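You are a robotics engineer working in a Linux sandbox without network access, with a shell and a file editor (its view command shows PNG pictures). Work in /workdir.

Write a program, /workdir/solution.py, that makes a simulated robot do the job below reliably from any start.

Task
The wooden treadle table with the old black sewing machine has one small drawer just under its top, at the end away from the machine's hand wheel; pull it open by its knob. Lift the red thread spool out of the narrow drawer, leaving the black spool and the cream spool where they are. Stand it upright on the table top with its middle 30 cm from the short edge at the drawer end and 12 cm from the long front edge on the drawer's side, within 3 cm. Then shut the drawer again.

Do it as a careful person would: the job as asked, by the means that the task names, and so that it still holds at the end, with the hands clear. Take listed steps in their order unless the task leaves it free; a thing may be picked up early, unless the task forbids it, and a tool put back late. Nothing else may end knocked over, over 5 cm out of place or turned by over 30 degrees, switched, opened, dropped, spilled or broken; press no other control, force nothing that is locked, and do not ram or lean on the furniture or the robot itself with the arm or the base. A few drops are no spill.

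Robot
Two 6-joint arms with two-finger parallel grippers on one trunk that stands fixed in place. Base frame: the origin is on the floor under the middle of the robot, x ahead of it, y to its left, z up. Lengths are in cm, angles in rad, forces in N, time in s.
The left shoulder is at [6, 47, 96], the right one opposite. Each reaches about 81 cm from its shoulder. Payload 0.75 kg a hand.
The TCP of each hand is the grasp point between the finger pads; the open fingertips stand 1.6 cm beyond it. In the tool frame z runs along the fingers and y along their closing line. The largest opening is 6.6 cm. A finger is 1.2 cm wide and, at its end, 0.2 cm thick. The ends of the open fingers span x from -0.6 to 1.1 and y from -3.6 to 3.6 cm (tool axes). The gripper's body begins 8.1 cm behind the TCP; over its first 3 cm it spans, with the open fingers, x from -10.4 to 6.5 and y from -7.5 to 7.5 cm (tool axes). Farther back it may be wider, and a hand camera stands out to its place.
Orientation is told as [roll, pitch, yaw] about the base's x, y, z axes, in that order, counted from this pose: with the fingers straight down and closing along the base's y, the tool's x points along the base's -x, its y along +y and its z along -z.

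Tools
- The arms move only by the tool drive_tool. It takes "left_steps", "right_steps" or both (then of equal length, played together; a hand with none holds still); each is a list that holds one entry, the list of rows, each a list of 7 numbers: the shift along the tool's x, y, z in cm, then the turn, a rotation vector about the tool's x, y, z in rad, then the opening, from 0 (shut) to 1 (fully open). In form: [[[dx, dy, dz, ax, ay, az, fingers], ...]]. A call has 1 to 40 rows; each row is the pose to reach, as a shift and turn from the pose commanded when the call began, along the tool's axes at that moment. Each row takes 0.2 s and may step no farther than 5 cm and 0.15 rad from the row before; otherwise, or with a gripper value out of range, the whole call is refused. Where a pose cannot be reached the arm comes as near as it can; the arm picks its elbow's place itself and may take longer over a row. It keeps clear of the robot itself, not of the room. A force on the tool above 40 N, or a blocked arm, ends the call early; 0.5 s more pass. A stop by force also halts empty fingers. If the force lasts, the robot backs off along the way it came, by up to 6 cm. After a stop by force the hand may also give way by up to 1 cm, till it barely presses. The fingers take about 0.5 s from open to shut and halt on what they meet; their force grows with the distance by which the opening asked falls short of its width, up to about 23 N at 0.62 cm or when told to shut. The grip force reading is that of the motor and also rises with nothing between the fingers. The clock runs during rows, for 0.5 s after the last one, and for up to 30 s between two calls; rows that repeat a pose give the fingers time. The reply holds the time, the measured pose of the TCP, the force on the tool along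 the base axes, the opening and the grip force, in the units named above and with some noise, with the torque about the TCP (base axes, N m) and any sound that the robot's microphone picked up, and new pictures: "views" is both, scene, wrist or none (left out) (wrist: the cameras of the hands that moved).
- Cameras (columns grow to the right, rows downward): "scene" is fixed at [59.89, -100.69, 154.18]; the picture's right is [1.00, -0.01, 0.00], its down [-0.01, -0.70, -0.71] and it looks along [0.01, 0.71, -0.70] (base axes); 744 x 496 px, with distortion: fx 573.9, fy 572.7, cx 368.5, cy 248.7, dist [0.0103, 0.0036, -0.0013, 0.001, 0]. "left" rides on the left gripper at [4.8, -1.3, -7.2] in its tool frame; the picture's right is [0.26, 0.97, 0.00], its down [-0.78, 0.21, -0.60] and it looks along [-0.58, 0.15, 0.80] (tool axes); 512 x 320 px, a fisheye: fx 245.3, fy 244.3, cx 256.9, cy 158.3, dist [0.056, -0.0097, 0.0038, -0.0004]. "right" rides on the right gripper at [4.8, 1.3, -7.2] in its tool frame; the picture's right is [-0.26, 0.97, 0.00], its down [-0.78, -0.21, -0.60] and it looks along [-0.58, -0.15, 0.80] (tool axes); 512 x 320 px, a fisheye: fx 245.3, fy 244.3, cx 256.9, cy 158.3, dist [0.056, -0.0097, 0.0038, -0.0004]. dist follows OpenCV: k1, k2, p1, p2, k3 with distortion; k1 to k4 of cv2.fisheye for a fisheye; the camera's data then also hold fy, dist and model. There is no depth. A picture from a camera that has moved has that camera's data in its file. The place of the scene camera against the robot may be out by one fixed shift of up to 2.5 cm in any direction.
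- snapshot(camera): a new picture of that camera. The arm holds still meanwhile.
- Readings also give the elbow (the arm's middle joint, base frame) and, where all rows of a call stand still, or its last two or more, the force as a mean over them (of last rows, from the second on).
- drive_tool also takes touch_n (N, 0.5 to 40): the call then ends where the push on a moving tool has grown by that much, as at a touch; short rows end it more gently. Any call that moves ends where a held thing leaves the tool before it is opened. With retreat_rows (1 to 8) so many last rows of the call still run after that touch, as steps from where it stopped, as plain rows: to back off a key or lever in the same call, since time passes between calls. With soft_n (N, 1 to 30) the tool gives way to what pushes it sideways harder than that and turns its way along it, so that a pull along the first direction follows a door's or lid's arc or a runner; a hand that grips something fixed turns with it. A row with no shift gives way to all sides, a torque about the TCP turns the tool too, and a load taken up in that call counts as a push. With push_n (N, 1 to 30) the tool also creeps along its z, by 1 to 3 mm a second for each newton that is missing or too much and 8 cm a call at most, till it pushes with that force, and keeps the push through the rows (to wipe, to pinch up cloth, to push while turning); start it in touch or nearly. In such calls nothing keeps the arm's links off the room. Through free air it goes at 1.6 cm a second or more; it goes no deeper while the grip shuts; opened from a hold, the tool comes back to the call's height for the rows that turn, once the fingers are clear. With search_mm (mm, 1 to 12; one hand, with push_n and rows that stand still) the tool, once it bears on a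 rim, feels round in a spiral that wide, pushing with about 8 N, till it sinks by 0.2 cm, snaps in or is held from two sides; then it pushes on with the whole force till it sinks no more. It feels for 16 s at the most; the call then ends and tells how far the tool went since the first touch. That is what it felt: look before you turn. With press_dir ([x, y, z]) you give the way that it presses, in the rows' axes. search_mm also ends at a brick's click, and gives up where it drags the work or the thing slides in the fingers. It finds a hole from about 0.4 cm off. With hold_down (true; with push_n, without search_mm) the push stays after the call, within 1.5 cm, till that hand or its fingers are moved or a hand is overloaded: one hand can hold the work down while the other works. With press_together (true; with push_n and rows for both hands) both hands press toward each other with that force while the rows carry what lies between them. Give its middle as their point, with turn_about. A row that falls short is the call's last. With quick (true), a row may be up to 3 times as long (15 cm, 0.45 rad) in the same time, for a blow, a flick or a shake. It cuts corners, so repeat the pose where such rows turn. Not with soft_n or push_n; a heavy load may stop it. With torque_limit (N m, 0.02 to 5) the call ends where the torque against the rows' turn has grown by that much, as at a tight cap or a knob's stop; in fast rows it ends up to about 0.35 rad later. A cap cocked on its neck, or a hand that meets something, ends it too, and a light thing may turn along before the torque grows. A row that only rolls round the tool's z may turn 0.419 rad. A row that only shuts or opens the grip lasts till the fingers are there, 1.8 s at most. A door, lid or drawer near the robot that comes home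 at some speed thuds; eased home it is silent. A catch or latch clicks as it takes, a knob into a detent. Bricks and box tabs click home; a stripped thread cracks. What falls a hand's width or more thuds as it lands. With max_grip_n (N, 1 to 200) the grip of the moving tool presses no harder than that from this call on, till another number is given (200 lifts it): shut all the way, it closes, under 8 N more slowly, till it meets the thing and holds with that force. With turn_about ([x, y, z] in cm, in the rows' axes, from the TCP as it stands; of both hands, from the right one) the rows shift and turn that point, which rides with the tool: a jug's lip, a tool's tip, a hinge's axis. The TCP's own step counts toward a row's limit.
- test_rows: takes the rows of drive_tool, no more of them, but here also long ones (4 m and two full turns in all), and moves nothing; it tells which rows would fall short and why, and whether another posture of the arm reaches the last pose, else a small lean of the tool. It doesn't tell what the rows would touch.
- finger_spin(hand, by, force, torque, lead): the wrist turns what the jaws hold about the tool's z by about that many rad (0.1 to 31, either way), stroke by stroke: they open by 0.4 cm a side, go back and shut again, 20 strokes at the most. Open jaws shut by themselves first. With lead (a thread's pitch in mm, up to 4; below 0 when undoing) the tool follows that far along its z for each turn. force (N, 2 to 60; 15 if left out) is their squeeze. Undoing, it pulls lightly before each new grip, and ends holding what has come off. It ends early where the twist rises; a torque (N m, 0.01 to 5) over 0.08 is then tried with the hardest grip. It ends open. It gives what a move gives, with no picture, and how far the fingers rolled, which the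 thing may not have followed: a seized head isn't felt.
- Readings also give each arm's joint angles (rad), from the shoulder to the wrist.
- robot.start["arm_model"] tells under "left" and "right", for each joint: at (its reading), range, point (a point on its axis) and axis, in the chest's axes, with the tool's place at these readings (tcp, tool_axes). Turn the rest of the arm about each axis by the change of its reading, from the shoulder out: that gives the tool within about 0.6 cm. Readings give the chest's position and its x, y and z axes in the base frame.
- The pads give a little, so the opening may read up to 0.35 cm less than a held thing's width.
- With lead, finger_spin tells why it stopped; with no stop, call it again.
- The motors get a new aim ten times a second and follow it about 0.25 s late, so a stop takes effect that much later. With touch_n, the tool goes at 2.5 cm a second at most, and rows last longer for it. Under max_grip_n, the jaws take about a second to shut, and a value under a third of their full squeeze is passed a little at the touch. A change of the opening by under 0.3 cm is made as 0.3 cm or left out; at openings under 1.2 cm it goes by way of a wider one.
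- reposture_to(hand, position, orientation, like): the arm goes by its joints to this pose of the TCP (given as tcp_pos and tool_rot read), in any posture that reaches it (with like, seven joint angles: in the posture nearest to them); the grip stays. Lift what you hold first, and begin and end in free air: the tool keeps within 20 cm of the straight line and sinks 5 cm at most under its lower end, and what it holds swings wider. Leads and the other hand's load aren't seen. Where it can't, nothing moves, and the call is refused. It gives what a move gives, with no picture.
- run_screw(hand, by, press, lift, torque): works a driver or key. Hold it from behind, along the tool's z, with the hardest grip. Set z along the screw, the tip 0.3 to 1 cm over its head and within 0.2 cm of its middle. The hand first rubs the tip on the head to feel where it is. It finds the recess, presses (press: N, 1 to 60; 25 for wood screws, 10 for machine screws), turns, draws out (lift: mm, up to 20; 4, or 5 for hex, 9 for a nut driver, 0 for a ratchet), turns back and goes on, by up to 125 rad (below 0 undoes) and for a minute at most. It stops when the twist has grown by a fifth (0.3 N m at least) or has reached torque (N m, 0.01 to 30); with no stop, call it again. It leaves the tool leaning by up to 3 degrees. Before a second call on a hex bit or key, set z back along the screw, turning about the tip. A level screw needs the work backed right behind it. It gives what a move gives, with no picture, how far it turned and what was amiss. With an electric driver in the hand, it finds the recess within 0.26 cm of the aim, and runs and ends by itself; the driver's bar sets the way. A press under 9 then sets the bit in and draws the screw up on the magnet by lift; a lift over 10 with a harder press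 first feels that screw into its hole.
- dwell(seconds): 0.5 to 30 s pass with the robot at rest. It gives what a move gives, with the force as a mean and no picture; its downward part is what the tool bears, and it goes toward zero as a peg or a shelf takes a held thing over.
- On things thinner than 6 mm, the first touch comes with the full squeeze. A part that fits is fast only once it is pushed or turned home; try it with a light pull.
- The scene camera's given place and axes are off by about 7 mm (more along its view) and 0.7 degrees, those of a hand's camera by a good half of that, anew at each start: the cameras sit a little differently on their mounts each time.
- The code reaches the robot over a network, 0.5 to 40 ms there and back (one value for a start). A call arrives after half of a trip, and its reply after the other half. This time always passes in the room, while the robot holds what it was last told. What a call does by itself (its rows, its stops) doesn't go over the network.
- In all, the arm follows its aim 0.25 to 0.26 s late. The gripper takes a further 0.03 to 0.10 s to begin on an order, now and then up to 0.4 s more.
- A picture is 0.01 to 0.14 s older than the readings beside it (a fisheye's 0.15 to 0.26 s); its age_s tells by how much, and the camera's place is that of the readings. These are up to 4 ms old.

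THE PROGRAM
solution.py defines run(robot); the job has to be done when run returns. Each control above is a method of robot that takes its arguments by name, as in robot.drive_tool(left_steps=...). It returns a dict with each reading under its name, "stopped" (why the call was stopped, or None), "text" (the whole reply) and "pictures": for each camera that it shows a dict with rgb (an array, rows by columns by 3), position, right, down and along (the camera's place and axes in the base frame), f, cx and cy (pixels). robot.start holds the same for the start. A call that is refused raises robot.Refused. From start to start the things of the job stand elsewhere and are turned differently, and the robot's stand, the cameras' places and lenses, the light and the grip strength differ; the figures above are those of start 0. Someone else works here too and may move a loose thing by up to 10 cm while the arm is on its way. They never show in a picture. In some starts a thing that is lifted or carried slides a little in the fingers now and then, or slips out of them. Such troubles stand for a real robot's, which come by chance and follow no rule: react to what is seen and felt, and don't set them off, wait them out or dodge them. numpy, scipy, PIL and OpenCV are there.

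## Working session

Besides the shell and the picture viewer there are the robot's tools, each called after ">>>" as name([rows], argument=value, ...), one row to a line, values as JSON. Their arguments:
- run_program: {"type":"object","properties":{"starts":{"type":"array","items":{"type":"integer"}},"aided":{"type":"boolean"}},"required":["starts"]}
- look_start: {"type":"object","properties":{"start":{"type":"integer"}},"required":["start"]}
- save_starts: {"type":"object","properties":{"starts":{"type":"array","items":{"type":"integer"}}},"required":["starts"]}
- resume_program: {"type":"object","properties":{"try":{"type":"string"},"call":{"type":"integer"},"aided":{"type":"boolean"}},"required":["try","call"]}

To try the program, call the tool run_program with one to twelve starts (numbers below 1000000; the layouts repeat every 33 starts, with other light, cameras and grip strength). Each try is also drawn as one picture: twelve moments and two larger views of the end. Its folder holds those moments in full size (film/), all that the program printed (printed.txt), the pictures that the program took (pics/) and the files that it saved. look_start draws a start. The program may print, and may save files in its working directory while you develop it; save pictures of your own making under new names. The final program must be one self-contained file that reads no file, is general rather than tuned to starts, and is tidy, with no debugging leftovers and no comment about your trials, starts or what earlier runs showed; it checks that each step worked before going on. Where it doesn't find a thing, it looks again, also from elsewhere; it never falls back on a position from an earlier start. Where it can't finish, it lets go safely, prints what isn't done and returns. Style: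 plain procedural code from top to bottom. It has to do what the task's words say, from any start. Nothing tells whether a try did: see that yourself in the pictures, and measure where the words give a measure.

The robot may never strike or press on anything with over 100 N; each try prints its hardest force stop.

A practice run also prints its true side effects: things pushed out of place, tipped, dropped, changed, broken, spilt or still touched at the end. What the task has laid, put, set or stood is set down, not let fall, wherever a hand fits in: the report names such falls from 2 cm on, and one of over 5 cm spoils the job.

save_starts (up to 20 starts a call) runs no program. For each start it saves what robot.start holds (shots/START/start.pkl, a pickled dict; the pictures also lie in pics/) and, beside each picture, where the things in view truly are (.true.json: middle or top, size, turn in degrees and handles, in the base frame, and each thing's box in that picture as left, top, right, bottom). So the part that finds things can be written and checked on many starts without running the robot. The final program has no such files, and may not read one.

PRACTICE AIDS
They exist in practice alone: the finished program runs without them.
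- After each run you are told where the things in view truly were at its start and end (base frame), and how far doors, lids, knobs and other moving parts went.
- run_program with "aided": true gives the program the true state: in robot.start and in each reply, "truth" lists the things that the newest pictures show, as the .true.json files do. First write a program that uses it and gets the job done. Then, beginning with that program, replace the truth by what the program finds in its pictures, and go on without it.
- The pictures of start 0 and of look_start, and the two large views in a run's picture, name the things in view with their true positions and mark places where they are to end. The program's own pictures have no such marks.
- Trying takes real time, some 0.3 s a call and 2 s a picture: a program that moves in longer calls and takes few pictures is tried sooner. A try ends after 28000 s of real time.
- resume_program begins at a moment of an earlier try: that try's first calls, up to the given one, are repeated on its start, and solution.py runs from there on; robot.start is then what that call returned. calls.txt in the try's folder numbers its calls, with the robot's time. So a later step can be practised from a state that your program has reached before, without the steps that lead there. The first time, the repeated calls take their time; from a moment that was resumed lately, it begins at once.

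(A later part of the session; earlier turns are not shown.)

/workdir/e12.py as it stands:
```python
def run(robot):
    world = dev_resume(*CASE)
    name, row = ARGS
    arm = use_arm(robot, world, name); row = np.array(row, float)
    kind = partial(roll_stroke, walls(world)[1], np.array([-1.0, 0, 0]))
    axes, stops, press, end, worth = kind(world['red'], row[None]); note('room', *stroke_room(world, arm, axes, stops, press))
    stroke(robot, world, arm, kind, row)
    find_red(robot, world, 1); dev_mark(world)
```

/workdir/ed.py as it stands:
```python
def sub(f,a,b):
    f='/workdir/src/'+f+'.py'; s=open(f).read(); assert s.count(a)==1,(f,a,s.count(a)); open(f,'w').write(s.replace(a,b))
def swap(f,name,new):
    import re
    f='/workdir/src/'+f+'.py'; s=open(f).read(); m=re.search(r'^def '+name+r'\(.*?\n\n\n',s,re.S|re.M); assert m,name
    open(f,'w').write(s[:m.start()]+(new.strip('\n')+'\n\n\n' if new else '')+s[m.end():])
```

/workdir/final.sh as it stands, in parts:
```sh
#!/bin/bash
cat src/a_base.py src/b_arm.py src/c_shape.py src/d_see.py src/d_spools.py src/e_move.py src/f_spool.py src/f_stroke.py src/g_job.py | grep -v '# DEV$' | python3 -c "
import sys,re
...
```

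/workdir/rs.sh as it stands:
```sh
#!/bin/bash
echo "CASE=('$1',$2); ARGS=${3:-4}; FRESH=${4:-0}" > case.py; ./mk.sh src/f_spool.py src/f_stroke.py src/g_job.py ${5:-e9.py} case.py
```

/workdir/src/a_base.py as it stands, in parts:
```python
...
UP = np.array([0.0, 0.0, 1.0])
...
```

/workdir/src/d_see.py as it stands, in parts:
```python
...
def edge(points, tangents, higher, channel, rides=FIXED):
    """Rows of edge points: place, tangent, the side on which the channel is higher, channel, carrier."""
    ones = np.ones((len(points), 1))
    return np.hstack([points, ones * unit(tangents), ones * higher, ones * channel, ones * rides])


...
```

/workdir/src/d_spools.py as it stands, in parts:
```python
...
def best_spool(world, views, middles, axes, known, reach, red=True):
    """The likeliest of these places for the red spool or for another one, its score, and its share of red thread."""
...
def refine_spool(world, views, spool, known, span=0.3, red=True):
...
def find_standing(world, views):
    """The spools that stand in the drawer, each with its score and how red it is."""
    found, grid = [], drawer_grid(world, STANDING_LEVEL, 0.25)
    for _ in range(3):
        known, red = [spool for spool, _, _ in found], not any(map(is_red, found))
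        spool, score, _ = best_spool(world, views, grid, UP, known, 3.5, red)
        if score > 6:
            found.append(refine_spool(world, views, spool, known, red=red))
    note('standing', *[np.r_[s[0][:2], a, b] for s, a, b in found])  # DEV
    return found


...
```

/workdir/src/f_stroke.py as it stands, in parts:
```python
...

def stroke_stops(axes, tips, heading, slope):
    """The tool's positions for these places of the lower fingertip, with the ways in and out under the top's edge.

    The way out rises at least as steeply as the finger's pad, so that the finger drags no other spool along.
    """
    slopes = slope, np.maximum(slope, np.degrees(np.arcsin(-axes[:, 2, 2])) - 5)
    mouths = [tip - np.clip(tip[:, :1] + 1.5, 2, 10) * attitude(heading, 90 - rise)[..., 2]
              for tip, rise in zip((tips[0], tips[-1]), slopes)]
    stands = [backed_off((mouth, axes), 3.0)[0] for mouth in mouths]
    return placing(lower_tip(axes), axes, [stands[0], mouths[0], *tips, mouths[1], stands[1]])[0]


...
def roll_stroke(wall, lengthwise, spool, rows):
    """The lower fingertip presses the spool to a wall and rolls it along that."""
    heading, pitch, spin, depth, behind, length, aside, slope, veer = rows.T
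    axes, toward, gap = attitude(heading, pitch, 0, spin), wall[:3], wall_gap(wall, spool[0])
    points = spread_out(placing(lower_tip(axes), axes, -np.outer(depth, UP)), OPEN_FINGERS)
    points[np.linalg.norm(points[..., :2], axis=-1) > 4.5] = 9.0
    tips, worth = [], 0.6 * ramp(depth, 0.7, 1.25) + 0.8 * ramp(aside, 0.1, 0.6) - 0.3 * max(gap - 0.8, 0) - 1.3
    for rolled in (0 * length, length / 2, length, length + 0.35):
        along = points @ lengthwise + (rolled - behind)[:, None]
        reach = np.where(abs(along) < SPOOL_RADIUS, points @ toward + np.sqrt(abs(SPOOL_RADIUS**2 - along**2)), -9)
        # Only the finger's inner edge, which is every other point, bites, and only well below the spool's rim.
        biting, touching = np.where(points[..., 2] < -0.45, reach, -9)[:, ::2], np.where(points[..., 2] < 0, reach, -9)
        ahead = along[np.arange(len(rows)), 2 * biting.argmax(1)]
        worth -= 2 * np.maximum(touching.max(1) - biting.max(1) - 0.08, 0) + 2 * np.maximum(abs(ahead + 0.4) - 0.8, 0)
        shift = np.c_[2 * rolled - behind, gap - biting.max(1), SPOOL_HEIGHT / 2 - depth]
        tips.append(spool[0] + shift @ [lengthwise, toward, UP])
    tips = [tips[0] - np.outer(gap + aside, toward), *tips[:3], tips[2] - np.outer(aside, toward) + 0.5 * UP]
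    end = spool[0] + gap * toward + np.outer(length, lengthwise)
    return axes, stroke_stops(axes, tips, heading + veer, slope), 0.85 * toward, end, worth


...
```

>>> run_program(starts=[353,386,419,346,379,334,342,330,331,325,327,347], aided=false)

```text
start 353: the program ran to its end; ended at 501 s after 237 calls; force stops 0; side effects: none; picture: runs/067_start353/film.png
truly, at the start (base frame, cm): treadle table drawer middle [60.1, -2.3, 68.4], slid to 0.0 (shut 0.0, open 22.5); treadle table top top [55.9, -29.7, 76.0], turned -115.0 degrees; old sewing machine hand wheel middle [56.9, -54.6, 89.2], turned to -0.0 degrees (shut 0.0, open 360.0)
truly, at the end (base frame, cm): treadle table drawer middle [60.1, -2.3, 68.4], slid to -0.0 (shut 0.0, open 22.5); thread spool middle [51.0, -17.5, 78.5], turned 124.0 degrees; treadle table top top [55.9, -29.7, 76.0], turned -115.0 degrees; old sewing machine hand wheel middle [56.9, -54.6, 89.2], turned to -0.0 degrees (shut 0.0, open 360.0)
truly, parts that move: treadle table drawer slides from 0 (shut) to 225 (open) mm: 0 at the start, 0 to 225 on the way, -0 at the end; old sewing machine hand wheel turns from 0 (shut) to 360 (open) degrees: -0 at the start, -0 to -0 on the way, -0 at the end
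The red spool stands at its place and the drawer is shut.

start 386: the program ran to its end; ended at 800 s after 322 calls; force stops 2, the hardest at 40 N; side effects: none; picture: runs/067_start386/film.png
truly, at the start (base frame, cm): treadle table drawer middle [60.1, -2.3, 68.4], slid to 0.0 (shut 0.0, open 22.5); treadle table top top [55.9, -29.7, 76.0], turned -115.0 degrees; old sewing machine hand wheel middle [56.9, -54.6, 89.2], turned to -0.0 degrees (shut 0.0, open 360.0)
truly, at the end (base frame, cm): treadle table drawer middle [60.1, -2.3, 68.4], slid to -0.0 (shut 0.0, open 22.5); thread spool middle [50.3, -18.1, 78.5], turned 155.0 degrees; treadle table top top [55.9, -29.7, 76.0], turned -115.0 degrees; old sewing machine hand wheel middle [56.9, -54.6, 89.2], turned to -0.0 degrees (shut 0.0, open 360.0)
truly, parts that move: treadle table drawer slides from 0 (shut) to 225 (open) mm: 0 at the start, 0 to 225 on the way, -0 at the end; old sewing machine hand wheel turns from 0 (shut) to 360 (open) degrees: -0 at the start, -0 to -0 on the way, -0 at the end
The red spool stands at its place and the drawer is shut.

start 419: the program ran to its end; ended at 607 s after 263 calls; force stops 0; side effects: old spool tipped; old spool was pushed out of place; picture: runs/067_start419/film.png
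truly, at the start (base frame, cm): treadle table drawer middle [60.1, -2.3, 68.4], slid to 0.0 (shut 0.0, open 22.5); treadle table top top [55.9, -29.7, 76.0], turned -115.0 degrees
truly, at the end (base frame, cm): treadle table drawer middle [60.1, -2.3, 68.4], slid to -0.0 (shut 0.0, open 22.5); thread spool middle [50.4, -18.3, 78.5], turned -149.0 degrees; treadle table top top [55.9, -29.7, 76.0], turned -115.0 degrees; old sewing machine hand wheel middle [56.9, -54.6, 89.2], turned to -0.0 degrees (shut 0.0, open 360.0)
truly, parts that move: treadle table drawer slides from 0 (shut) to 225 (open) mm: 0 at the start, 0 to 225 on the way, -0 at the end; old sewing machine hand wheel turns from 0 (shut) to 360 (open) degrees: -0 at the start, -0 to -0 on the way, -0 at the end
The red spool stands at its place and the drawer is shut.

start 346: the program ran to its end; ended at 1038 s after 399 calls; force stops 2, the hardest at 40 N; side effects: none; picture: runs/067_start346/film.png
truly, at the start (base frame, cm): treadle table drawer middle [59.1, 5.8, 68.4], slid to 0.0 (shut 0.0, open 22.5); treadle table top top [75.5, -16.5, 76.0], turned -70.0 degrees
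truly, at the end (base frame, cm): treadle table drawer middle [59.1, 5.8, 68.4], slid to -0.0 (shut 0.0, open 22.5); thread spool middle [63.3, -12.2, 78.5], turned 107.0 degrees; treadle table top top [75.5, -16.5, 76.0], turned -70.0 degrees
truly, parts that move: treadle table drawer slides from 0 (shut) to 225 (open) mm: 0 at the start, 0 to 225 on the way, -0 at the end; old sewing machine hand wheel turns from 0 (shut) to 360 (open) degrees: -0 at the start, -0 to -0 on the way, -0 at the end
The red spool stands at its place and the drawer is shut.

start 379: the program ran to its end; ended at 943 s after 378 calls; force stops 0; side effects: none; picture: runs/067_start379/film.png
truly, at the start (base frame, cm): treadle table drawer middle [59.1, 5.8, 68.4], slid to 0.0 (shut 0.0, open 22.5); treadle table top top [75.5, -16.5, 76.0], turned -70.0 degrees
truly, at the end (base frame, cm): treadle table drawer middle [59.1, 5.8, 68.4], slid to -0.0 (shut 0.0, open 22.5); thread spool middle [63.3, -12.2, 78.5], turned 89.0 degrees; treadle table top top [75.5, -16.5, 76.0], turned -70.0 degrees
truly, parts that move: treadle table drawer slides from 0 (shut) to 225 (open) mm: 0 at the start, 0 to 225 on the way, -0 at the end; old sewing machine hand wheel turns from 0 (shut) to 360 (open) degrees: -0 at the start, -0 to -0 on the way, -0 at the end
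The red spool stands at its place and the drawer is shut.

start 334: the program ran to its end; ended at 711 s after 321 calls; force stops 0; side effects: none; picture: runs/067_start334/film.png
truly, at the start (base frame, cm): treadle table drawer middle [60.1, -2.3, 68.4], slid to 0.0 (shut 0.0, open 22.5); treadle table top top [55.9, -29.7, 76.0], turned -115.0 degrees; old sewing machine hand wheel middle [56.9, -54.6, 89.2], turned to -0.0 degrees (shut 0.0, open 360.0)
truly, at the end (base frame, cm): treadle table drawer middle [60.1, -2.3, 68.4], slid to -0.0 (shut 0.0, open 22.5); thread spool middle [50.7, -18.3, 78.5], turned -154.0 degrees; treadle table top top [55.9, -29.7, 76.0], turned -115.0 degrees; old sewing machine hand wheel middle [56.9, -54.6, 89.2], turned to -0.0 degrees (shut 0.0, open 360.0)
truly, parts that move: treadle table drawer slides from 0 (shut) to 225 (open) mm: 0 at the start, 0 to 225 on the way, -0 at the end; old sewing machine hand wheel turns from 0 (shut) to 360 (open) degrees: -0 at the start, -0 to -0 on the way, -0 at the end
The red spool stands at its place and the drawer is shut.

start 342: the program ran to its end; ended at 943 s after 412 calls; force stops 0; side effects: none; picture: runs/067_start342/film.png
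truly, at the start (base frame, cm): treadle table drawer middle [59.1, 5.9, 68.4], slid to 0.0 (shut 0.0, open 22.5); treadle table top top [75.5, -16.5, 76.0], turned -70.0 degrees
truly, at the end (base frame, cm): treadle table drawer middle [59.1, 5.9, 68.4], slid to -0.0 (shut 0.0, open 22.5); thread spool middle [63.4, -11.9, 78.5], turned 117.0 degrees; treadle table top top [75.5, -16.5, 76.0], turned -70.0 degrees
truly, parts that move: treadle table drawer slides from 0 (shut) to 225 (open) mm: 0 at the start, 0 to 225 on the way, -0 at the end; old sewing machine hand wheel turns from 0 (shut) to 360 (open) degrees: -0 at the start, -0 to -0 on the way, -0 at the end
The red spool stands at its place and the drawer is shut.

start 330: the program ran to its end; ended at 357 s after 172 calls; force stops 0; side effects: none; picture: runs/067_start330/film.png
truly, at the start (base frame, cm): treadle table drawer middle [59.1, 5.8, 68.4], slid to 0.0 (shut 0.0, open 22.5); treadle table top top [75.5, -16.5, 76.0], turned -70.0 degrees
truly, at the end (base frame, cm): treadle table drawer middle [59.1, 5.8, 68.4], slid to 0.0 (shut 0.0, open 22.5); thread spool middle [63.8, -12.7, 78.5], turned 143.0 degrees; treadle table top top [75.5, -16.5, 76.0], turned -70.0 degrees
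truly, parts that move: treadle table drawer slides from 0 (shut) to 225 (open) mm: 0 at the start, 0 to 225 on the way, 0 at the end; old sewing machine hand wheel turns from 0 (shut) to 360 (open) degrees: -0 at the start, -0 to -0 on the way, -0 at the end
The red spool stands at its place and the drawer is shut.

start 331: the program ran to its end; ended at 460 s after 235 calls; force stops 1, the hardest at 40 N; side effects: none; picture: runs/067_start331/film.png
truly, at the start (base frame, cm): treadle table drawer middle [59.1, 5.9, 68.4], slid to 0.0 (shut 0.0, open 22.5); treadle table top top [75.5, -16.5, 76.0], turned -70.0 degrees
truly, at the end (base frame, cm): treadle table drawer middle [59.1, 5.9, 68.4], slid to 0.0 (shut 0.0, open 22.5); thread spool middle [63.8, -12.6, 78.5], turned -4.0 degrees; treadle table top top [75.5, -16.5, 76.0], turned -70.0 degrees
truly, parts that move: treadle table drawer slides from 0 (shut) to 225 (open) mm: 0 at the start, 0 to 224.8 on the way, 0 at the end; old sewing machine hand wheel turns from 0 (shut) to 360 (open) degrees: -0 at the start, -0 to -0 on the way, -0 at the end
The red spool stands at its place and the drawer is shut.

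start 325: the program ran to its end; ended at 329 s after 168 calls; force stops 0; side effects: none; picture: runs/067_start325/film.png
truly, at the start (base frame, cm): treadle table drawer middle [59.1, 5.9, 68.4], slid to 0.0 (shut 0.0, open 22.5); treadle table top top [75.5, -16.5, 76.0], turned -70.0 degrees
truly, at the end (base frame, cm): treadle table drawer middle [59.1, 5.9, 68.4], slid to -0.0 (shut 0.0, open 22.5); thread spool middle [63.7, -12.2, 78.5], turned -15.0 degrees; treadle table top top [75.5, -16.5, 76.0], turned -70.0 degrees
truly, parts that move: treadle table drawer slides from 0 (shut) to 225 (open) mm: 0 at the start, 0 to 225 on the way, -0 at the end; old sewing machine hand wheel turns from 0 (shut) to 360 (open) degrees: -0 at the start, -0 to -0 on the way, -0 at the end
The red spool stands at its place and the drawer is shut.

start 327: the program ran to its end; ended at 433 s after 201 calls; force stops 0; side effects: none; picture: runs/067_start327/film.png
truly, at the start (base frame, cm): treadle table drawer middle [60.1, -2.3, 68.4], slid to 0.0 (shut 0.0, open 22.5); treadle table top top [55.9, -29.7, 76.0], turned -115.0 degrees; old sewing machine hand wheel middle [56.9, -54.6, 89.2], turned to -0.0 degrees (shut 0.0, open 360.0)
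truly, at the end (base frame, cm): treadle table drawer middle [60.1, -2.3, 68.4], slid to -0.0 (shut 0.0, open 22.5); thread spool middle [50.4, -18.1, 78.5], turned 93.0 degrees; treadle table top top [55.9, -29.7, 76.0], turned -115.0 degrees; old sewing machine hand wheel middle [56.9, -54.6, 89.2], turned to -0.0 degrees (shut 0.0, open 360.0)
truly, parts that move: treadle table drawer slides from 0 (shut) to 225 (open) mm: 0 at the start, 0 to 224.2 on the way, -0 at the end; old sewing machine hand wheel turns from 0 (shut) to 360 (open) degrees: -0 at the start, -0 to -0 on the way, -0 at the end
The red spool stands at its place and the drawer is shut.

start 347: the program ran to its end; ended at 770 s after 354 calls; force stops 4, the hardest at 40 N; side effects: none; picture: runs/067_start347/film.png
truly, at the start (base frame, cm): treadle table drawer middle [59.1, 10.8, 68.4], slid to 0.0 (shut 0.0, open 22.5); treadle table top top [75.5, -11.5, 76.0], turned -70.0 degrees
truly, at the end (base frame, cm): treadle table drawer middle [59.1, 10.8, 68.4], slid to -0.0 (shut 0.0, open 22.5); thread spool middle [63.4, -6.9, 78.5], turned 73.0 degrees; treadle table top top [75.5, -11.5, 76.0], turned -70.0 degrees
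truly, parts that move: treadle table drawer slides from 0 (shut) to 225 (open) mm: 0 at the start, 0 to 225 on the way, -0 at the end; old sewing machine hand wheel turns from 0 (shut) to 360 (open) degrees: -0 at the start, -0 to -0 on the way, -0 at the end
The red spool stands at its place and the drawer is shut.
```

```bash
cd /workdir && for s in 419 353 386; do echo == $s; grep -E "coax choice|standing|pinch choice|pinched" runs/067_start$s/notes.txt | cut -c1-170; done; grep -E "  feel|  pressed|  dragged" runs/067_start419/notes.txt | cut -c1-110 | head -60
```

```text
== 419
[50] standing [-1.03, -8.48, 91.06, -5.4] [4.13, -13.49, 47.32, 37.37] [-13.09, -8.49, 45.13, -1.35]
[50] coax choice left 0.0 0.54 [1.47, 54.5, -84.33, 1.13, 0.91, 1.05, 0.6, 13.35, 19.85]
[80] standing [3.35, -13.77, 50.2, 41.82] [-13.03, -8.49, 43.26, -1.05]
[80] coax choice left 0.48 1.43 [1.88, 64.75, -83.62, 1.25, 1.71, 1.78, 0.69, 13.27, 12.49]
[110] standing [1.64, -14.27, 67.78, 46.18] [-13.1, -8.49, 42.79, -1.05]
[110] coax choice left 0.24 5.73 [-0.11, 61.01, -90.0, 0.85, 0.26, 20.05, -7.85, 7.99]
[139] standing [-5.4, -13.15, 87.02, 27.5] [-13.1, -8.49, 43.7, -1.05]
[154] pinched 3.07
[194] pinched 3.0
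[218] standing [-13.07, -8.46, 44.88, -1.05] [-5.86, -9.74, 2.62, -1.5]
== 353
[52] standing [-1.03, -8.48, 73.29, -5.7] [4.16, -13.49, 61.68, 47.16] [-13.1, -8.48, 45.43, -1.35]
[52] coax choice left 0.01 0.48 [1.24, 53.9, -86.22, 1.11, 0.83, 0.99, 0.59, 11.77, 9.84]
[82] standing [-1.77, -8.45, 77.97, -5.55] [3.26, -14.17, 75.42, 49.55] [-13.09, -8.46, 43.91, -0.75]
[82] coax choice left 0.02 8.3 [0.09, 62.0, -90.0, 0.3, 0.09, 20.4, -3.92, 8.0]
[113] standing [-4.12, -13.33, 118.29, 41.51] [-1.74, -8.45, 81.34, -5.55] [-13.05, -8.45, 44.42, -1.35]
[124] pinched 3.01
[168] pinched 2.94
[193] standing [-1.65, -8.39, 70.12, -5.85] [-13.06, -8.48, 46.51, -1.35]
== 386
[49] standing [-1.07, -8.48, 87.43, -5.4] [4.16, -13.49, 74.51, 48.46] [-13.09, -8.46, 41.75, -1.05]
[49] coax choice left 0.0 0.48 [0.14, 54.04, -86.29, 1.1, 0.84, 1.0, 0.6, 7.02, 20.0]
[75] standing [-1.14, -8.52, 83.26, -5.55] [3.55, -13.93, 72.13, 46.71] [-13.1, -8.46, 41.81, -1.05]
[75] coax choice left 0.14 0.39 [-3.04, 54.22, -85.13, 0.9, 0.54, 0.65, 0.63, 9.19, 16.09]
[103] standing [-1.2, -8.48, 88.08, -5.55] [3.19, -14.33, 77.78, 52.89] [-13.06, -8.49, 44.45, -1.05]
[103] coax choice left 0.01 8.29 [-0.12, 62.0, -90.0, 0.32, 0.08, 20.4, -6.94, 7.77]
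[133] standing [-1.17, -8.49, 87.84, -5.4] [1.85, -14.15, 86.42, 53.66] [-13.06, -8.49, 42.51, -1.05]
[133] coax choice left 0.24 7.97 [0.02, 61.42, -90.0, 0.66, 0.27, 20.72, -7.54, 7.81]
[162] standing [-1.94, -13.65, 137.9, 45.08] [-1.1, -8.48, 94.55, -5.4] [-13.09, -8.48, 43.81, -1.05]
[162] coax choice left 0.79 3.92 [-3.44, 50.63, -90.0, 1.2, 0.6, 20.95, -0.11, 6.46]
[186] standing [-1.18, -8.48, 82.61, -5.4] [-7.25, -13.37, 62.82, 16.99] [-13.13, -8.45, 44.16, -1.05]
[201] pinched 2.98
[225] standing [-1.19, -8.51, 84.59, -5.55] [-13.09, -8.49, 42.49, -1.05]
[253] pinched 3.08
[278] standing [-1.04, -8.45, 56.29, -4.05] [-13.06, -8.49, 44.73, -1.2]
[55]   feel [0.32, -12.63, -0.47] [-0.01, 0.07, -0.07] [-9.1, 9.2, 7.6] 
[56]   feel [0.87, -12.42, -0.58] [-0.03, -0.06, -0.06] [-8.7, 10.2, 6.9] 
[57]   feel [1.42, -12.22, -0.69] [-0.0, 0.02, -0.1] [-7.1, 10.1, 8.0] 
[58]   feel [1.97, -12.02, -0.8] [0.05, 0.0, 0.11] [-8.7, 10.3, 7.5] 
[59]   feel [2.52, -11.82, -0.91] [0.06, -0.16, 0.08] [-9.4, 10.4, 8.2] 
[60]   feel [3.07, -11.62, -1.02] [-0.1, 0.13, -0.12] [-9.5, 9.4, 8.0] 
[61]   feel [3.62, -11.42, -1.13] [-0.01, -0.02, 0.03] [-9.7, 10.3, 6.9] 
[62]   feel [4.17, -11.22, -1.24] [0.03, -0.05, 0.01] [-6.6, 5.9, 6.5] 
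[63]   feel [4.72, -11.02, -1.36] [-0.09, 0.01, -0.02] [-10.7, 11.2, 7.4] 
[64]   feel [5.27, -10.82, -1.47] [0.02, -0.09, 0.02] [-8.0, 6.4, 8.0] 
[65]   feel [5.82, -10.62, -1.58] [0.04, 0.03, 0.1] [-10.6, 10.2, 8.4] 
[66]   pressed [0.03, 0.11, 0.01] [-4.1, 13.1, 10.1]
[67]   dragged [0.21, -0.07, 0.3] [13.2, -7.7, -5.7]
[68]   dragged [0.44, 0.14, 0.62] [12.9, -7.4, -3.1]
[85]   feel [-0.56, -12.13, -0.45] [0.03, 0.03, -0.12] [-7.5, 10.6, 6.5] 
[86]   feel [0.01, -11.98, -0.57] [0.05, 0.09, 0.03] [-5.7, 7.8, 7.7] 
[87]   feel [0.58, -11.83, -0.69] [-0.08, -0.03, -0.03] [-9.0, 9.0, 9.2] 
[88]   feel [1.14, -11.68, -0.8] [-0.03, 0.01, -0.13] [-10.2, 10.2, 8.1] 
[89]   feel [1.71, -11.53, -0.92] [-0.04, -0.1, 0.12] [-9.0, 9.8, 7.6] 
[90]   feel [2.27, -11.38, -1.04] [0.08, 0.11, -0.06] [-9.2, 9.3, 7.2] 
[91]   feel [2.84, -11.23, -1.15] [-0.04, 0.01, -0.1] [-9.7, 10.8, 7.8] 
[92]   feel [3.41, -11.08, -1.27] [0.04, 0.04, 0.1] [-9.2, 10.2, 8.9] 
[93]   feel [3.97, -10.93, -1.39] [-0.0, -0.01, 0.04] [-9.9, 10.8, 7.5] 
[94]   feel [4.54, -10.78, -1.5] [-0.09, -0.03, -0.08] [-9.6, 11.6, 8.6] 
[95]   feel [5.1, -10.63, -1.62] [-0.02, 0.01, -0.1] [-9.2, 9.8, 8.6] 
[96]   pressed [-0.01, 0.08, -0.11] [-5.9, 14.3, 9.2]
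[97]   dragged [-0.23, -0.13, -0.46] [11.6, -10.7, -12.6]
[98]   dragged [-0.09, -0.06, -0.32] [11.4, -10.1, -12.2]
[115]   feel [-0.37, -13.97, 1.4] [-0.07, -0.1, -0.17] [-8.3, 10.6, 6.4] 
[116]   feel [0.16, -13.97, 1.23] [-0.02, 0.08, -0.1] [-7.7, 10.9, 7.1] 
[117]   feel [0.69, -13.97, 1.06] [0.01, 0.02, 0.07] [-9.0, 10.7, 6.6] 
[118]   feel [1.22, -13.97, 0.89] [-0.07, -0.02, -0.21] [-5.6, 7.9, 6.5] 
[119]   feel [1.76, -13.97, 0.72] [-0.02, 0.04, -0.02] [-6.6, 9.5, 6.3] 
[120]   feel [2.29, -13.97, 0.55] [0.04, -0.04, 0.09] [-9.7, 11.5, 8.5] 
[121]   feel [2.82, -13.97, 0.38] [-0.01, 0.18, -0.14] [-9.8, 9.5, 7.8] 
[122]   feel [3.36, -13.97, 0.21] [0.01, -0.08, 0.12] [-9.6, 12.4, 7.4] 
[123]   feel [3.89, -13.97, 0.04] [-0.02, 0.04, 0.03] [-9.9, 12.6, 7.5] 
[124]   feel [4.42, -13.98, -0.13] [-0.04, -0.1, -0.06] [-10.1, 11.9, 8.1] 
[125]   pressed [0.15, -0.16, -0.05] [-6.1, 8.0, 9.5]
[126]   dragged [0.28, 0.14, -0.02] [9.7, -12.0, -9.3]
[127]   dragged [0.31, 0.04, 0.03] [8.7, -9.7, -9.0]
[146]   feel [-5.59, -12.85, -2.18] [-0.04, -0.01, -0.09] [-8.5, 8.7, 6.7] 
[147]   feel [-5.56, -12.94, -2.69] [-0.05, -0.05, -0.06] [-9.6, 10.3, 6.8] 
[148]   feel [-5.53, -13.03, -3.19] [0.05, -0.06, 0.04] [-10.9, 9.1, 5.9] 
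[149]   feel [-5.52, -13.04, -3.7] [0.08, -0.08, 0.2] [-2.2, 2.6, 5.8] 
[150]   feel [-5.52, -13.05, -4.21] [-0.02, -0.05, -0.06] [-9.5, 9.4, 6.7] 
[151]   feel [-5.51, -13.06, -4.72] [0.36, -0.11, 0.27] [0.1, 2.0, 5.9] 
[152]   feel [-5.51, -13.07, -5.23] [-0.37, 0.06, -0.11] [-7.9, 6.7, 5.6] 
[153]   feel [-5.5, -13.08, -5.74] [-0.05, -0.06, 0.01] [-9.3, 9.3, 7.7] 
[161]   feel [4.78, -17.68, 3.3] [0.04, -0.07, 0.3] [2.5, -4.1, 6.2] 
[162]   feel [4.83, -17.7, 3.06] [0.03, -0.06, 0.56] [-15.1, 16.6, 9.3] 
[183]   feel [4.49, -18.03, 7.26] [0.21, 0.1, 0.16] [-10.8, -14.5, 4.5] 
[184]   feel [4.66, -17.92, 6.71] [0.0, 0.09, -0.16] [-8.4, -14.4, 4.9] 
[185]   feel [4.82, -17.82, 6.16] [-0.01, 0.03, 0.08] [-10.9, -15.1, 5.1] 
[186]   feel [4.99, -17.71, 5.61] [-0.1, 0.05, -0.06] [-11.4, -14.7, 5.0] 
[187]   feel [4.99, -17.71, 5.1] [-0.07, -0.19, -0.21] [2.6, 1.7, 4.3] 
[188]   feel [4.99, -17.71, 4.59] [-0.07, -0.05, 0.08] [-10.5, -12.5, 6.0] 
[189]   feel [4.99, -17.71, 4.07] [0.05, -0.02, 0.04] [-10.2, -10.3, 5.9] 
[190]   feel [4.99, -17.71, 3.56] [0.13, 0.05, 0.04] [-8.0, -11.5, 6.2] 
[191]   feel [4.99, -17.71, 3.04] [-0.1, -0.12, -0.15] [2.1, 3.6, 4.8] 
```

```bash
cd /workdir && grep -n "def find_standing" -A 14 src/d_spools.py && PYTHONPATH=. python3 - <<'E'
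from ed import *
sub('f_stroke','''def stroke_stops(''','''def pad_slope(axes):
    """How steeply the lower finger's pad slopes, in degrees: along that line it keeps its gap to the top's edge."""
    return np.degrees(np.arcsin(-axes[:, 2, 2])) - 5


def stroke_stops(''')
sub('f_stroke','np.maximum(slope, np.degrees(np.arcsin(-axes[:, 2, 2])) - 5)','np.maximum(slope, pad_slope(axes))')
sub('f_stroke','''    tips = [tips[0] - np.outer(gap + aside, toward), *tips[:3], tips[2] - np.outer(aside, toward) + 0.5 * UP]
''','''    lift = np.clip(1.9 * length * np.tan(np.radians(pad_slope(axes))), 0.5, 1.3)
    tips = [tips[0] - np.outer(gap + aside, toward), *tips[:3], tips[2] - np.outer(aside, toward) + np.outer(lift, UP)]
''')
sub('d_spools','''        spool, score, _ = best_spool(world, views, grid, UP, known, 3.5, red)
        if score > 6:
            found.append(refine_spool(world, views, spool, known, red=red))
''','''        fit = refine_spool(world, views, best_spool(world, views, grid, UP, known, 3.5, red)[0], known, red=red)
        if fit[1] > 6:
            found.append(fit)
''')
E
./rs.sh 067_start419 50 "('left',[1.47, 54.5, -84.33, 1.13, 0.91, 1.05, 0.6, 13.35, 19.85])" 0 e12.py
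```

```text
87:def find_standing(world, views):
88-    """The spools that stand in the drawer, each with its score and how red it is."""
89-    found, grid = [], drawer_grid(world, STANDING_LEVEL, 0.25)
90-    for _ in range(3):
91-        known, red = [spool for spool, _, _ in found], not any(map(is_red, found))
92-        spool, score, _ = best_spool(world, views, grid, UP, known, 3.5, red)
93-        if score > 6:
94-            found.append(refine_spool(world, views, spool, known, red=red))
95-    note('standing', *[np.r_[s[0][:2], a, b] for s, a, b in found])  # DEV
96-    return found
97-
98-
99-def find_red_on(world, views, grid, known):
100-    """The red spool, standing or lying where the views are reddest over this grid on a surface."""
101-    points, redness = grid[None] + SPOOL_RADIUS * UP, 0.0
```

>>> resume_program(try="067_start419", call=50, aided=true)

```text
start 419: the program ran to its end; ended at 168 s after 35 calls; force stops 0; side effects: none; picture: runs/068_start419/film.png
truly, at the start (base frame, cm): treadle table drawer middle [60.1, -2.3, 68.4], slid to 0.0 (shut 0.0, open 22.5); treadle table top top [55.9, -29.7, 76.0], turned -115.0 degrees
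truly, at the end (base frame, cm): treadle table drawer middle [39.7, 7.2, 68.4], slid to 22.5 (shut 0.0, open 22.5); thread spool middle [48.9, -0.2, 69.2], turned 117.0 degrees; treadle table top top [55.9, -29.7, 76.0], turned -115.0 degrees; thread spool middle [47.4, 6.7, 69.2], turned -138.0 degrees; thread spool middle [36.8, 11.7, 69.2], turned -134.0 degrees; old sewing machine hand wheel middle [56.9, -54.6, 89.2], turned to -0.0 degrees (shut 0.0, open 360.0)
truly, parts that move: treadle table drawer slides from 0 (shut) to 225 (open) mm: 0 at the start, 0 to 225 on the way, 225 at the end; old sewing machine hand wheel turns from 0 (shut) to 360 (open) degrees: -0 at the start, -0 to -0 on the way, -0 at the end
```

```bash
cd /workdir && grep -E "TRUE|  pressed|  dragged" runs/068_start419/notes.txt | cut -c1-120; for d in runs/053* runs/06[127]*; do grep -h "standing" $d/notes.txt | python3 -c "
import sys,re
for l in sys.stdin:
    v=[eval(x) for x in re.findall(r' (\[[^\]]*\])',l)]
    if any(x[3]<4 and x[2]<10 for x in v) or len(v)<2: print('$d'[5:],l.strip()[:150])"; done
```

```text
[16] TRUE beside [-1.16, -8.48, -6.8, 0.0, -133.0] tip [7.12, -10.8, -2.6] low [5.05, -10.49, -5.51]
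[17]   pressed [0.08, 0.15, 0.06] [-6.1, 15.1, 9.1]
[18] TRUE pressed [-1.16, -8.48, -6.8, 0.0, -133.0] tip [7.21, -12.17, -2.47] low [5.14, -11.88, -5.38]
[19]   dragged [0.07, 0.2, -0.08] [15.3, -10.0, -6.5]
[20] TRUE dragged [-1.16, -8.48, -6.8, 0.0, -133.0] tip [6.14, -12.1, -2.62] low [4.05, -11.84, -5.51]
[21]   dragged [0.02, 0.05, 0.08] [12.5, -9.2, -4.2]
[22] TRUE dragged [3.16, -14.19, -6.7, 4.0, 110.0] tip [5.04, -12.4, -2.45] low [2.97, -12.1, -5.35]
[25] TRUE out [-1.34, -8.56, -6.8, 0.0, -138.0] tip [-0.03, -13.1, 3.29] low [-2.13, -12.8, 0.41]
053_start132 [66] standing [1.09, -8.98, 86.63, 44.98] [-6.13, -14.34, 69.14, -1.43] [6.02, -14.43, 8.41, -4.76]
053_start136 [84] standing [-7.94, -13.84, 51.58, -0.15] [5.06, -8.48, 49.52, 44.18] [5.09, -14.17, 9.17, -6.48]
053_start146 [49] standing [0.83, -10.77, 106.17, 54.34] [-5.83, -14.23, 78.56, -0.0] [6.36, -14.28, 4.11, -6.85]
053_start146 [75] standing [-5.87, -14.23, 68.1, 0.74] [-7.11, -9.87, 69.9, 21.74] [6.36, -14.28, 7.66, -5.62]
061_start309 [135] standing [-7.23, -14.12, 69.09, -1.8] [3.95, -8.43, 60.4, 42.14] [6.46, -14.37, 8.4, -5.11]
061_start311 [51] standing [0.85, -10.7, 109.33, 57.49] [-5.84, -14.26, 77.81, -0.96] [6.84, -14.42, 2.63, -5.9]
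062_start312 [85] standing [-5.69, -9.26, 100.51, 32.86] [-6.79, -14.07, 62.8, -1.63] [5.97, -14.01, 8.12, -6.05]
062_start320 [101] standing [3.24, -13.77, 67.83, 49.03] [-13.04, -8.46, 41.57, -0.75] [-14.62, -11.31, 0.95, -0.75]
062_start320 [131] standing [1.55, -14.3, 87.03, 57.49] [-13.07, -8.49, 43.67, -1.05] [-14.76, -11.18, 2.2, -0.75]
062_start320 [146] standing [1.54, -14.33, 83.98, 57.52] [-13.11, -8.52, 43.95, -1.05] [-14.52, -11.3, 0.89, -0.75]
062_start320 [176] standing [1.52, -14.36, 86.48, 54.01] [-13.13, -8.49, 44.7, -1.05] [-14.73, -11.24, 0.89, -0.75]
062_start320 [205] standing [-5.39, -13.37, 97.5, 35.3] [-13.11, -8.49, 46.34, -1.05] [-14.73, -11.18, 0.37, -0.75]
062_start322 [50] standing [-6.25, -14.27, 65.04, -0.87] [-13.69, -11.76, 51.88, 10.25] [6.48, -14.08, 7.69, -4.78]
067_start330 [93] standing [-7.16, -9.08, 84.12, 23.79] [-6.18, -14.34, 70.63, -1.14] [6.07, -14.36, 9.58, -5.03]
067_start330 [133] standing [-6.16, -14.29, 69.83, -1.31] [6.28, -14.32, 3.76, -5.02]
067_start342 [244] standing [-7.52, -14.11, 67.63, -0.97] [-2.11, -10.23, 52.83, 17.49] [5.48, -14.42, 7.71, -5.17]
067_start342 [254] standing [1.47, -10.87, 75.0, 47.76] [-7.51, -14.05, 65.52, -0.67] [5.49, -14.42, 5.43, -4.62]
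067_start419 [218] standing [-13.07, -8.46, 44.88, -1.05] [-5.86, -9.74, 2.62, -1.5]
```

```bash
cd /workdir && ls && cat full.sh final.sh && wc -l src/*.py && cat src/d_spools.py
```

```text
ba.pkl
case.py
col.py
cx.sh
d1.py
d2.py
d3.py
d4.py
d5.py
d6.py
d7.py
d8.py
dev.py
dev_pre.py
ds.py
ds2.py
e1.py
e10.py
e11.py
e12.py
e2.py
e3.py
e4.py
e5.py
e6.py
e7.py
e8.py
e9.py
ed.py
exp1.py
exp2.py
exp3.py
exp4.py
exp5.py
final.sh
fing.py
full.sh
geo.py
goal.py
kin.py
lagv.py
lib.py
lib2.py
ln.sh
looks.pkl
m0.png
m1.png
m2.png
mk.sh
mont.py
mot.py
mp.py
nt.sh
o0.txt
o1.txt
o2.txt
old_sol.py
ov.py
p1.py
p10.py
p11.py
p12.py
p2.py
p3.py
p4.py
p5.py
p6.py
p7.py
p8.py
p9.py
pics
pnp.py
pnp2.py
q1.py
q2.py
q3.py
q4.py
q5.py
q6.py
r1.py
r2.py
r3.py
r4.py
r5.py
r6.py
r7.py
r8.py
r9.py
ride.py
rs.sh
runs
s1.py
s10.py
s11.py
s12.py
s13.py
s14.py
s15.py
s16.py
s17.py
s18.py
s19.py
s2.py
s20.py
s21.py
s22.py
s23.py
s24.py
s25.py
s26.py
s27.py
s28.py
s29.py
s3.py
s4.py
s5.py
s6.py
s7.py
s8.py
s9.py
shots
show.py
solution.py
src
src_bak5
src_bak6
src_bak7
src_bak7b
src_bak8
src_bak9
start0
stops.py
survey.pkl
surveys.pkl
sv.py
t1.py
t2.py
t3.py
t4.py
t5.py
t6.py
tr.py
vis0.py
z.png
z2.png
./mk.sh src/f_spool.py src/f_stroke.py src/g_job.py
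#!/bin/bash
cat src/a_base.py src/b_arm.py src/c_shape.py src/d_see.py src/d_spools.py src/e_move.py src/f_spool.py src/f_stroke.py src/g_job.py | grep -v '# DEV$' | python3 -c "
import sys,re
s=sys.stdin.read()
s=re.sub(r'\n{4,}','\n\n\n',s); s=re.sub(r'\n+(# -----)',r'\n\n\n\1',s)
open('solution.py','w').write(s.rstrip()+'\n')"
python3 -c "import solution" && wc -l solution.py && ! grep -n "note(\|keep(\|dev_\|DEV\|pickle\|open(" solution.py
  107 src/a_base.py
  118 src/b_arm.py
  131 src/c_shape.py
  230 src/d_see.py
  121 src/d_spools.py
  381 src/e_move.py
  363 src/f_spool.py
  191 src/f_stroke.py
   82 src/g_job.py
   39 src/z_dev.py
 1763 total
# ---------------------------------------------------------------- finding the spools

def arc(radius, level, count, spread=np.pi):
    """Points on a spool, each with its outward side, in the axes: toward the camera, across, along the spool."""
    angles = (np.arange(count) + 0.5) * 2 * spread / count - spread
    outward = np.c_[np.cos(angles), np.sin(angles), np.zeros(count)]
    return np.c_[radius * outward + level * UP, outward]


SPOOL_RIMS = np.vstack([arc(SPOOL_RADIUS, 2.5, 20), arc(SPOOL_RADIUS, 2.1, 6, 1.0),
                        arc(THREAD_RADIUS, -2.1, 6, 1.0), arc(SPOOL_RADIUS, -2.5, 6, 1.2)])
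SPOOL_HOLE = np.vstack([arc(0.12, 2.5, 3), arc(0.55, 2.5, 6)])
SPOOL_THREAD = np.vstack([arc(THREAD_RADIUS, level, 3, 1.1) for level in (-1.85, -1.4, -0.5, 0.5, 1.2, 1.6)])
SPOOL_WOOD = np.vstack([arc(SPOOL_RADIUS, 2.3, 3, 1.1), arc(SPOOL_RADIUS, -2.3, 3, 1.1), arc(1.0, 2.5, 3)])


def spool_signs(world, view, middles, axes, known, reach):
    """For each of these places: how well the view shows a spool's outline there, and how much red thread."""
    eye = view['eye']
    offset = eye[0] - middles
    axes = axes * np.sign((offset * axes).sum(1, keepdims=True))
    across = unit(np.cross(axes, offset))
    frames = np.stack([np.cross(across, axes), across, axes], 1)
    aside, above = (frames[:, 0] * offset).sum(1)[:, None], (axes * offset).sum(1)[:, None]
    lean = np.minimum(THREAD_RADIUS / aside, 0.95) * np.ones(12)
    outward = np.stack([lean, np.sqrt(1 - lean**2) * np.repeat([-1, 1], 6), 0 * lean], -1)
    sides = np.concatenate([THREAD_RADIUS * outward + np.tile(np.linspace(-1.8, 1.8, 6), 2)[:, None] * UP, outward], -1)

    def shown(local):
        points = middles[:, None] + local[..., :3] @ frames
        uv = pixels(view, eye, points)
        share = (2.5 - local[..., 2]) / np.maximum(above - local[..., 2], 1e-3)
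        shaded = np.hypot(local[..., 0] + share * (aside - local[..., 0]), local[..., 1] * (1 - share)) < SPOOL_RADIUS + 0.1
        shaded = np.where(local[..., 2] < 2, shaded, above < 3)
        return points, uv, clear_in(view, uv) & ~hidden(world, eye[0], points, known, 0.15) & ~shaded

    outline = 0.0
    for local, tangents in ((SPOOL_RIMS, np.cross(UP, SPOOL_RIMS[:, 3:]) @ frames), (sides, axes[:, None])):
        points, uv, seen = shown(local)
        tangent = reach * unit(pixels(view, eye, points + 0.05 * tangents) - uv)
        normal = tangent[..., ::-1] * [1, -1]
        crosswise, lengthwise = [np.linalg.norm(sample(view['tones'], uv + step) - sample(view['tones'], uv - step), axis=-1)
                                 for step in (normal, tangent)]
        outline += (seen * ((crosswise - lengthwise) / (crosswise + lengthwise + 8) - 0.15)).sum(1)
    _, uv, seen = shown(SPOOL_HOLE)
    light = sample(view['tones'], uv)[..., 0]
    dark = np.sort(light[:, 3:], 1)[:, 1] / light[:, :3].mean(1)
    outline += seen.all(1) * (8 * ramp(dark, 1.0, 1.5) - 1)
    thread = 0.0
    for local, weight in ((SPOOL_THREAD, 1), (SPOOL_WOOD, -1)):
        _, uv, seen = shown(local)
        thread += weight * (seen * (ramp(sample(view['red'], uv), 0.03, 0.22) - 0.15)).sum(1)
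    return outline, thread


def best_spool(world, views, middles, axes, known, reach, red=True):
    """The likeliest of these places for the red spool or for another one, its score, and its share of red thread."""
    axes = np.broadcast_to(axes, middles.shape)
    outline, thread = np.sum([spool_signs(world, view, middles, axes, known, reach) for view in views], axis=0)
    score = outline + (0.7 * thread if red else -0.7 * np.maximum(thread, 0))
    for middle, _ in known:
        score[np.linalg.norm(middles - middle, axis=1) < 2.8] = -99
    best = np.argmax(score)
    return (middles[best], axes[best]), score[best], thread[best]


def level_grid(low, high, level, step):
    ticks = [np.arange(a, b + 1e-6, step) for a, b in zip(low, high)]
    return np.stack(np.meshgrid(*ticks, [level]), -1).reshape(-1, 3)


def drawer_grid(world, level, step):
    room = WALL_INNER - SPOOL_RADIUS + 0.2
    return level_grid((DRAWER_FRONT + 1.3 - world['pulled'], DRAWER_V - room),
                      (DRAWER_BACK - 1.3 - world['pulled'], DRAWER_V + room), level, step)


def refine_spool(world, views, spool, known, span=0.3, red=True):
    for span, step, reach in ((span, 0.1, 3.0), (0.12, 0.03, 1.5)):
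        middles = level_grid(spool[0][:2] - span, spool[0][:2] + span, spool[0][2], step)
        axes = [spool[1]] if upright(spool[1]) else turn(np.linspace(-step, step, 5)[:, None] * UP) @ spool[1]
        fit = max((best_spool(world, views, middles, axis, known, reach, red) for axis in axes), key=lambda fit: fit[1])
        spool = fit[0]
    return fit


def find_standing(world, views):
    """The spools that stand in the drawer, each with its score and how red it is."""
    found, grid = [], drawer_grid(world, STANDING_LEVEL, 0.25)
    for _ in range(3):
        known, red = [spool for spool, _, _ in found], not any(map(is_red, found))
        fit = refine_spool(world, views, best_spool(world, views, grid, UP, known, 3.5, red)[0], known, red=red)
        if fit[1] > 6:
            found.append(fit)
    note('standing', *[np.r_[s[0][:2], a, b] for s, a, b in found])  # DEV
    return found


def find_red_on(world, views, grid, known):
    """The red spool, standing or lying where the views are reddest over this grid on a surface."""
    points, redness = grid[None] + SPOOL_RADIUS * UP, 0.0
    for view in views:
        uv = pixels(view, view['eye'], points)
        patches = cv2.blur(ramp(view['red'], 0.18, 0.33), (13, 13))
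        redness += sample(patches, uv) * clear_in(view, uv) * ~hidden(world, view['eye'][0], points, known)
    place, fits = grid[np.argmax(redness)], []
    for axis in (UP, *level_way(np.arange(0.0, 180, 12))):
        middles = level_grid(place[:2] - 3.3, place[:2] + 3.3, place[2] + half_height(axis), 0.3)
        fits.append(best_spool(world, views, middles, axis, known, 3.5))
    return refine_spool(world, views, max(fits, key=likelihood)[0], known)


def likelihood(fit):
    """A half hidden spool is taken to stand unless it looks much more like a lying one."""
    return fit[1] + 6 * upright(fit[0][1])


def is_red(fit):
    return fit[1] + fit[2] > 20 and fit[2] > 4
```

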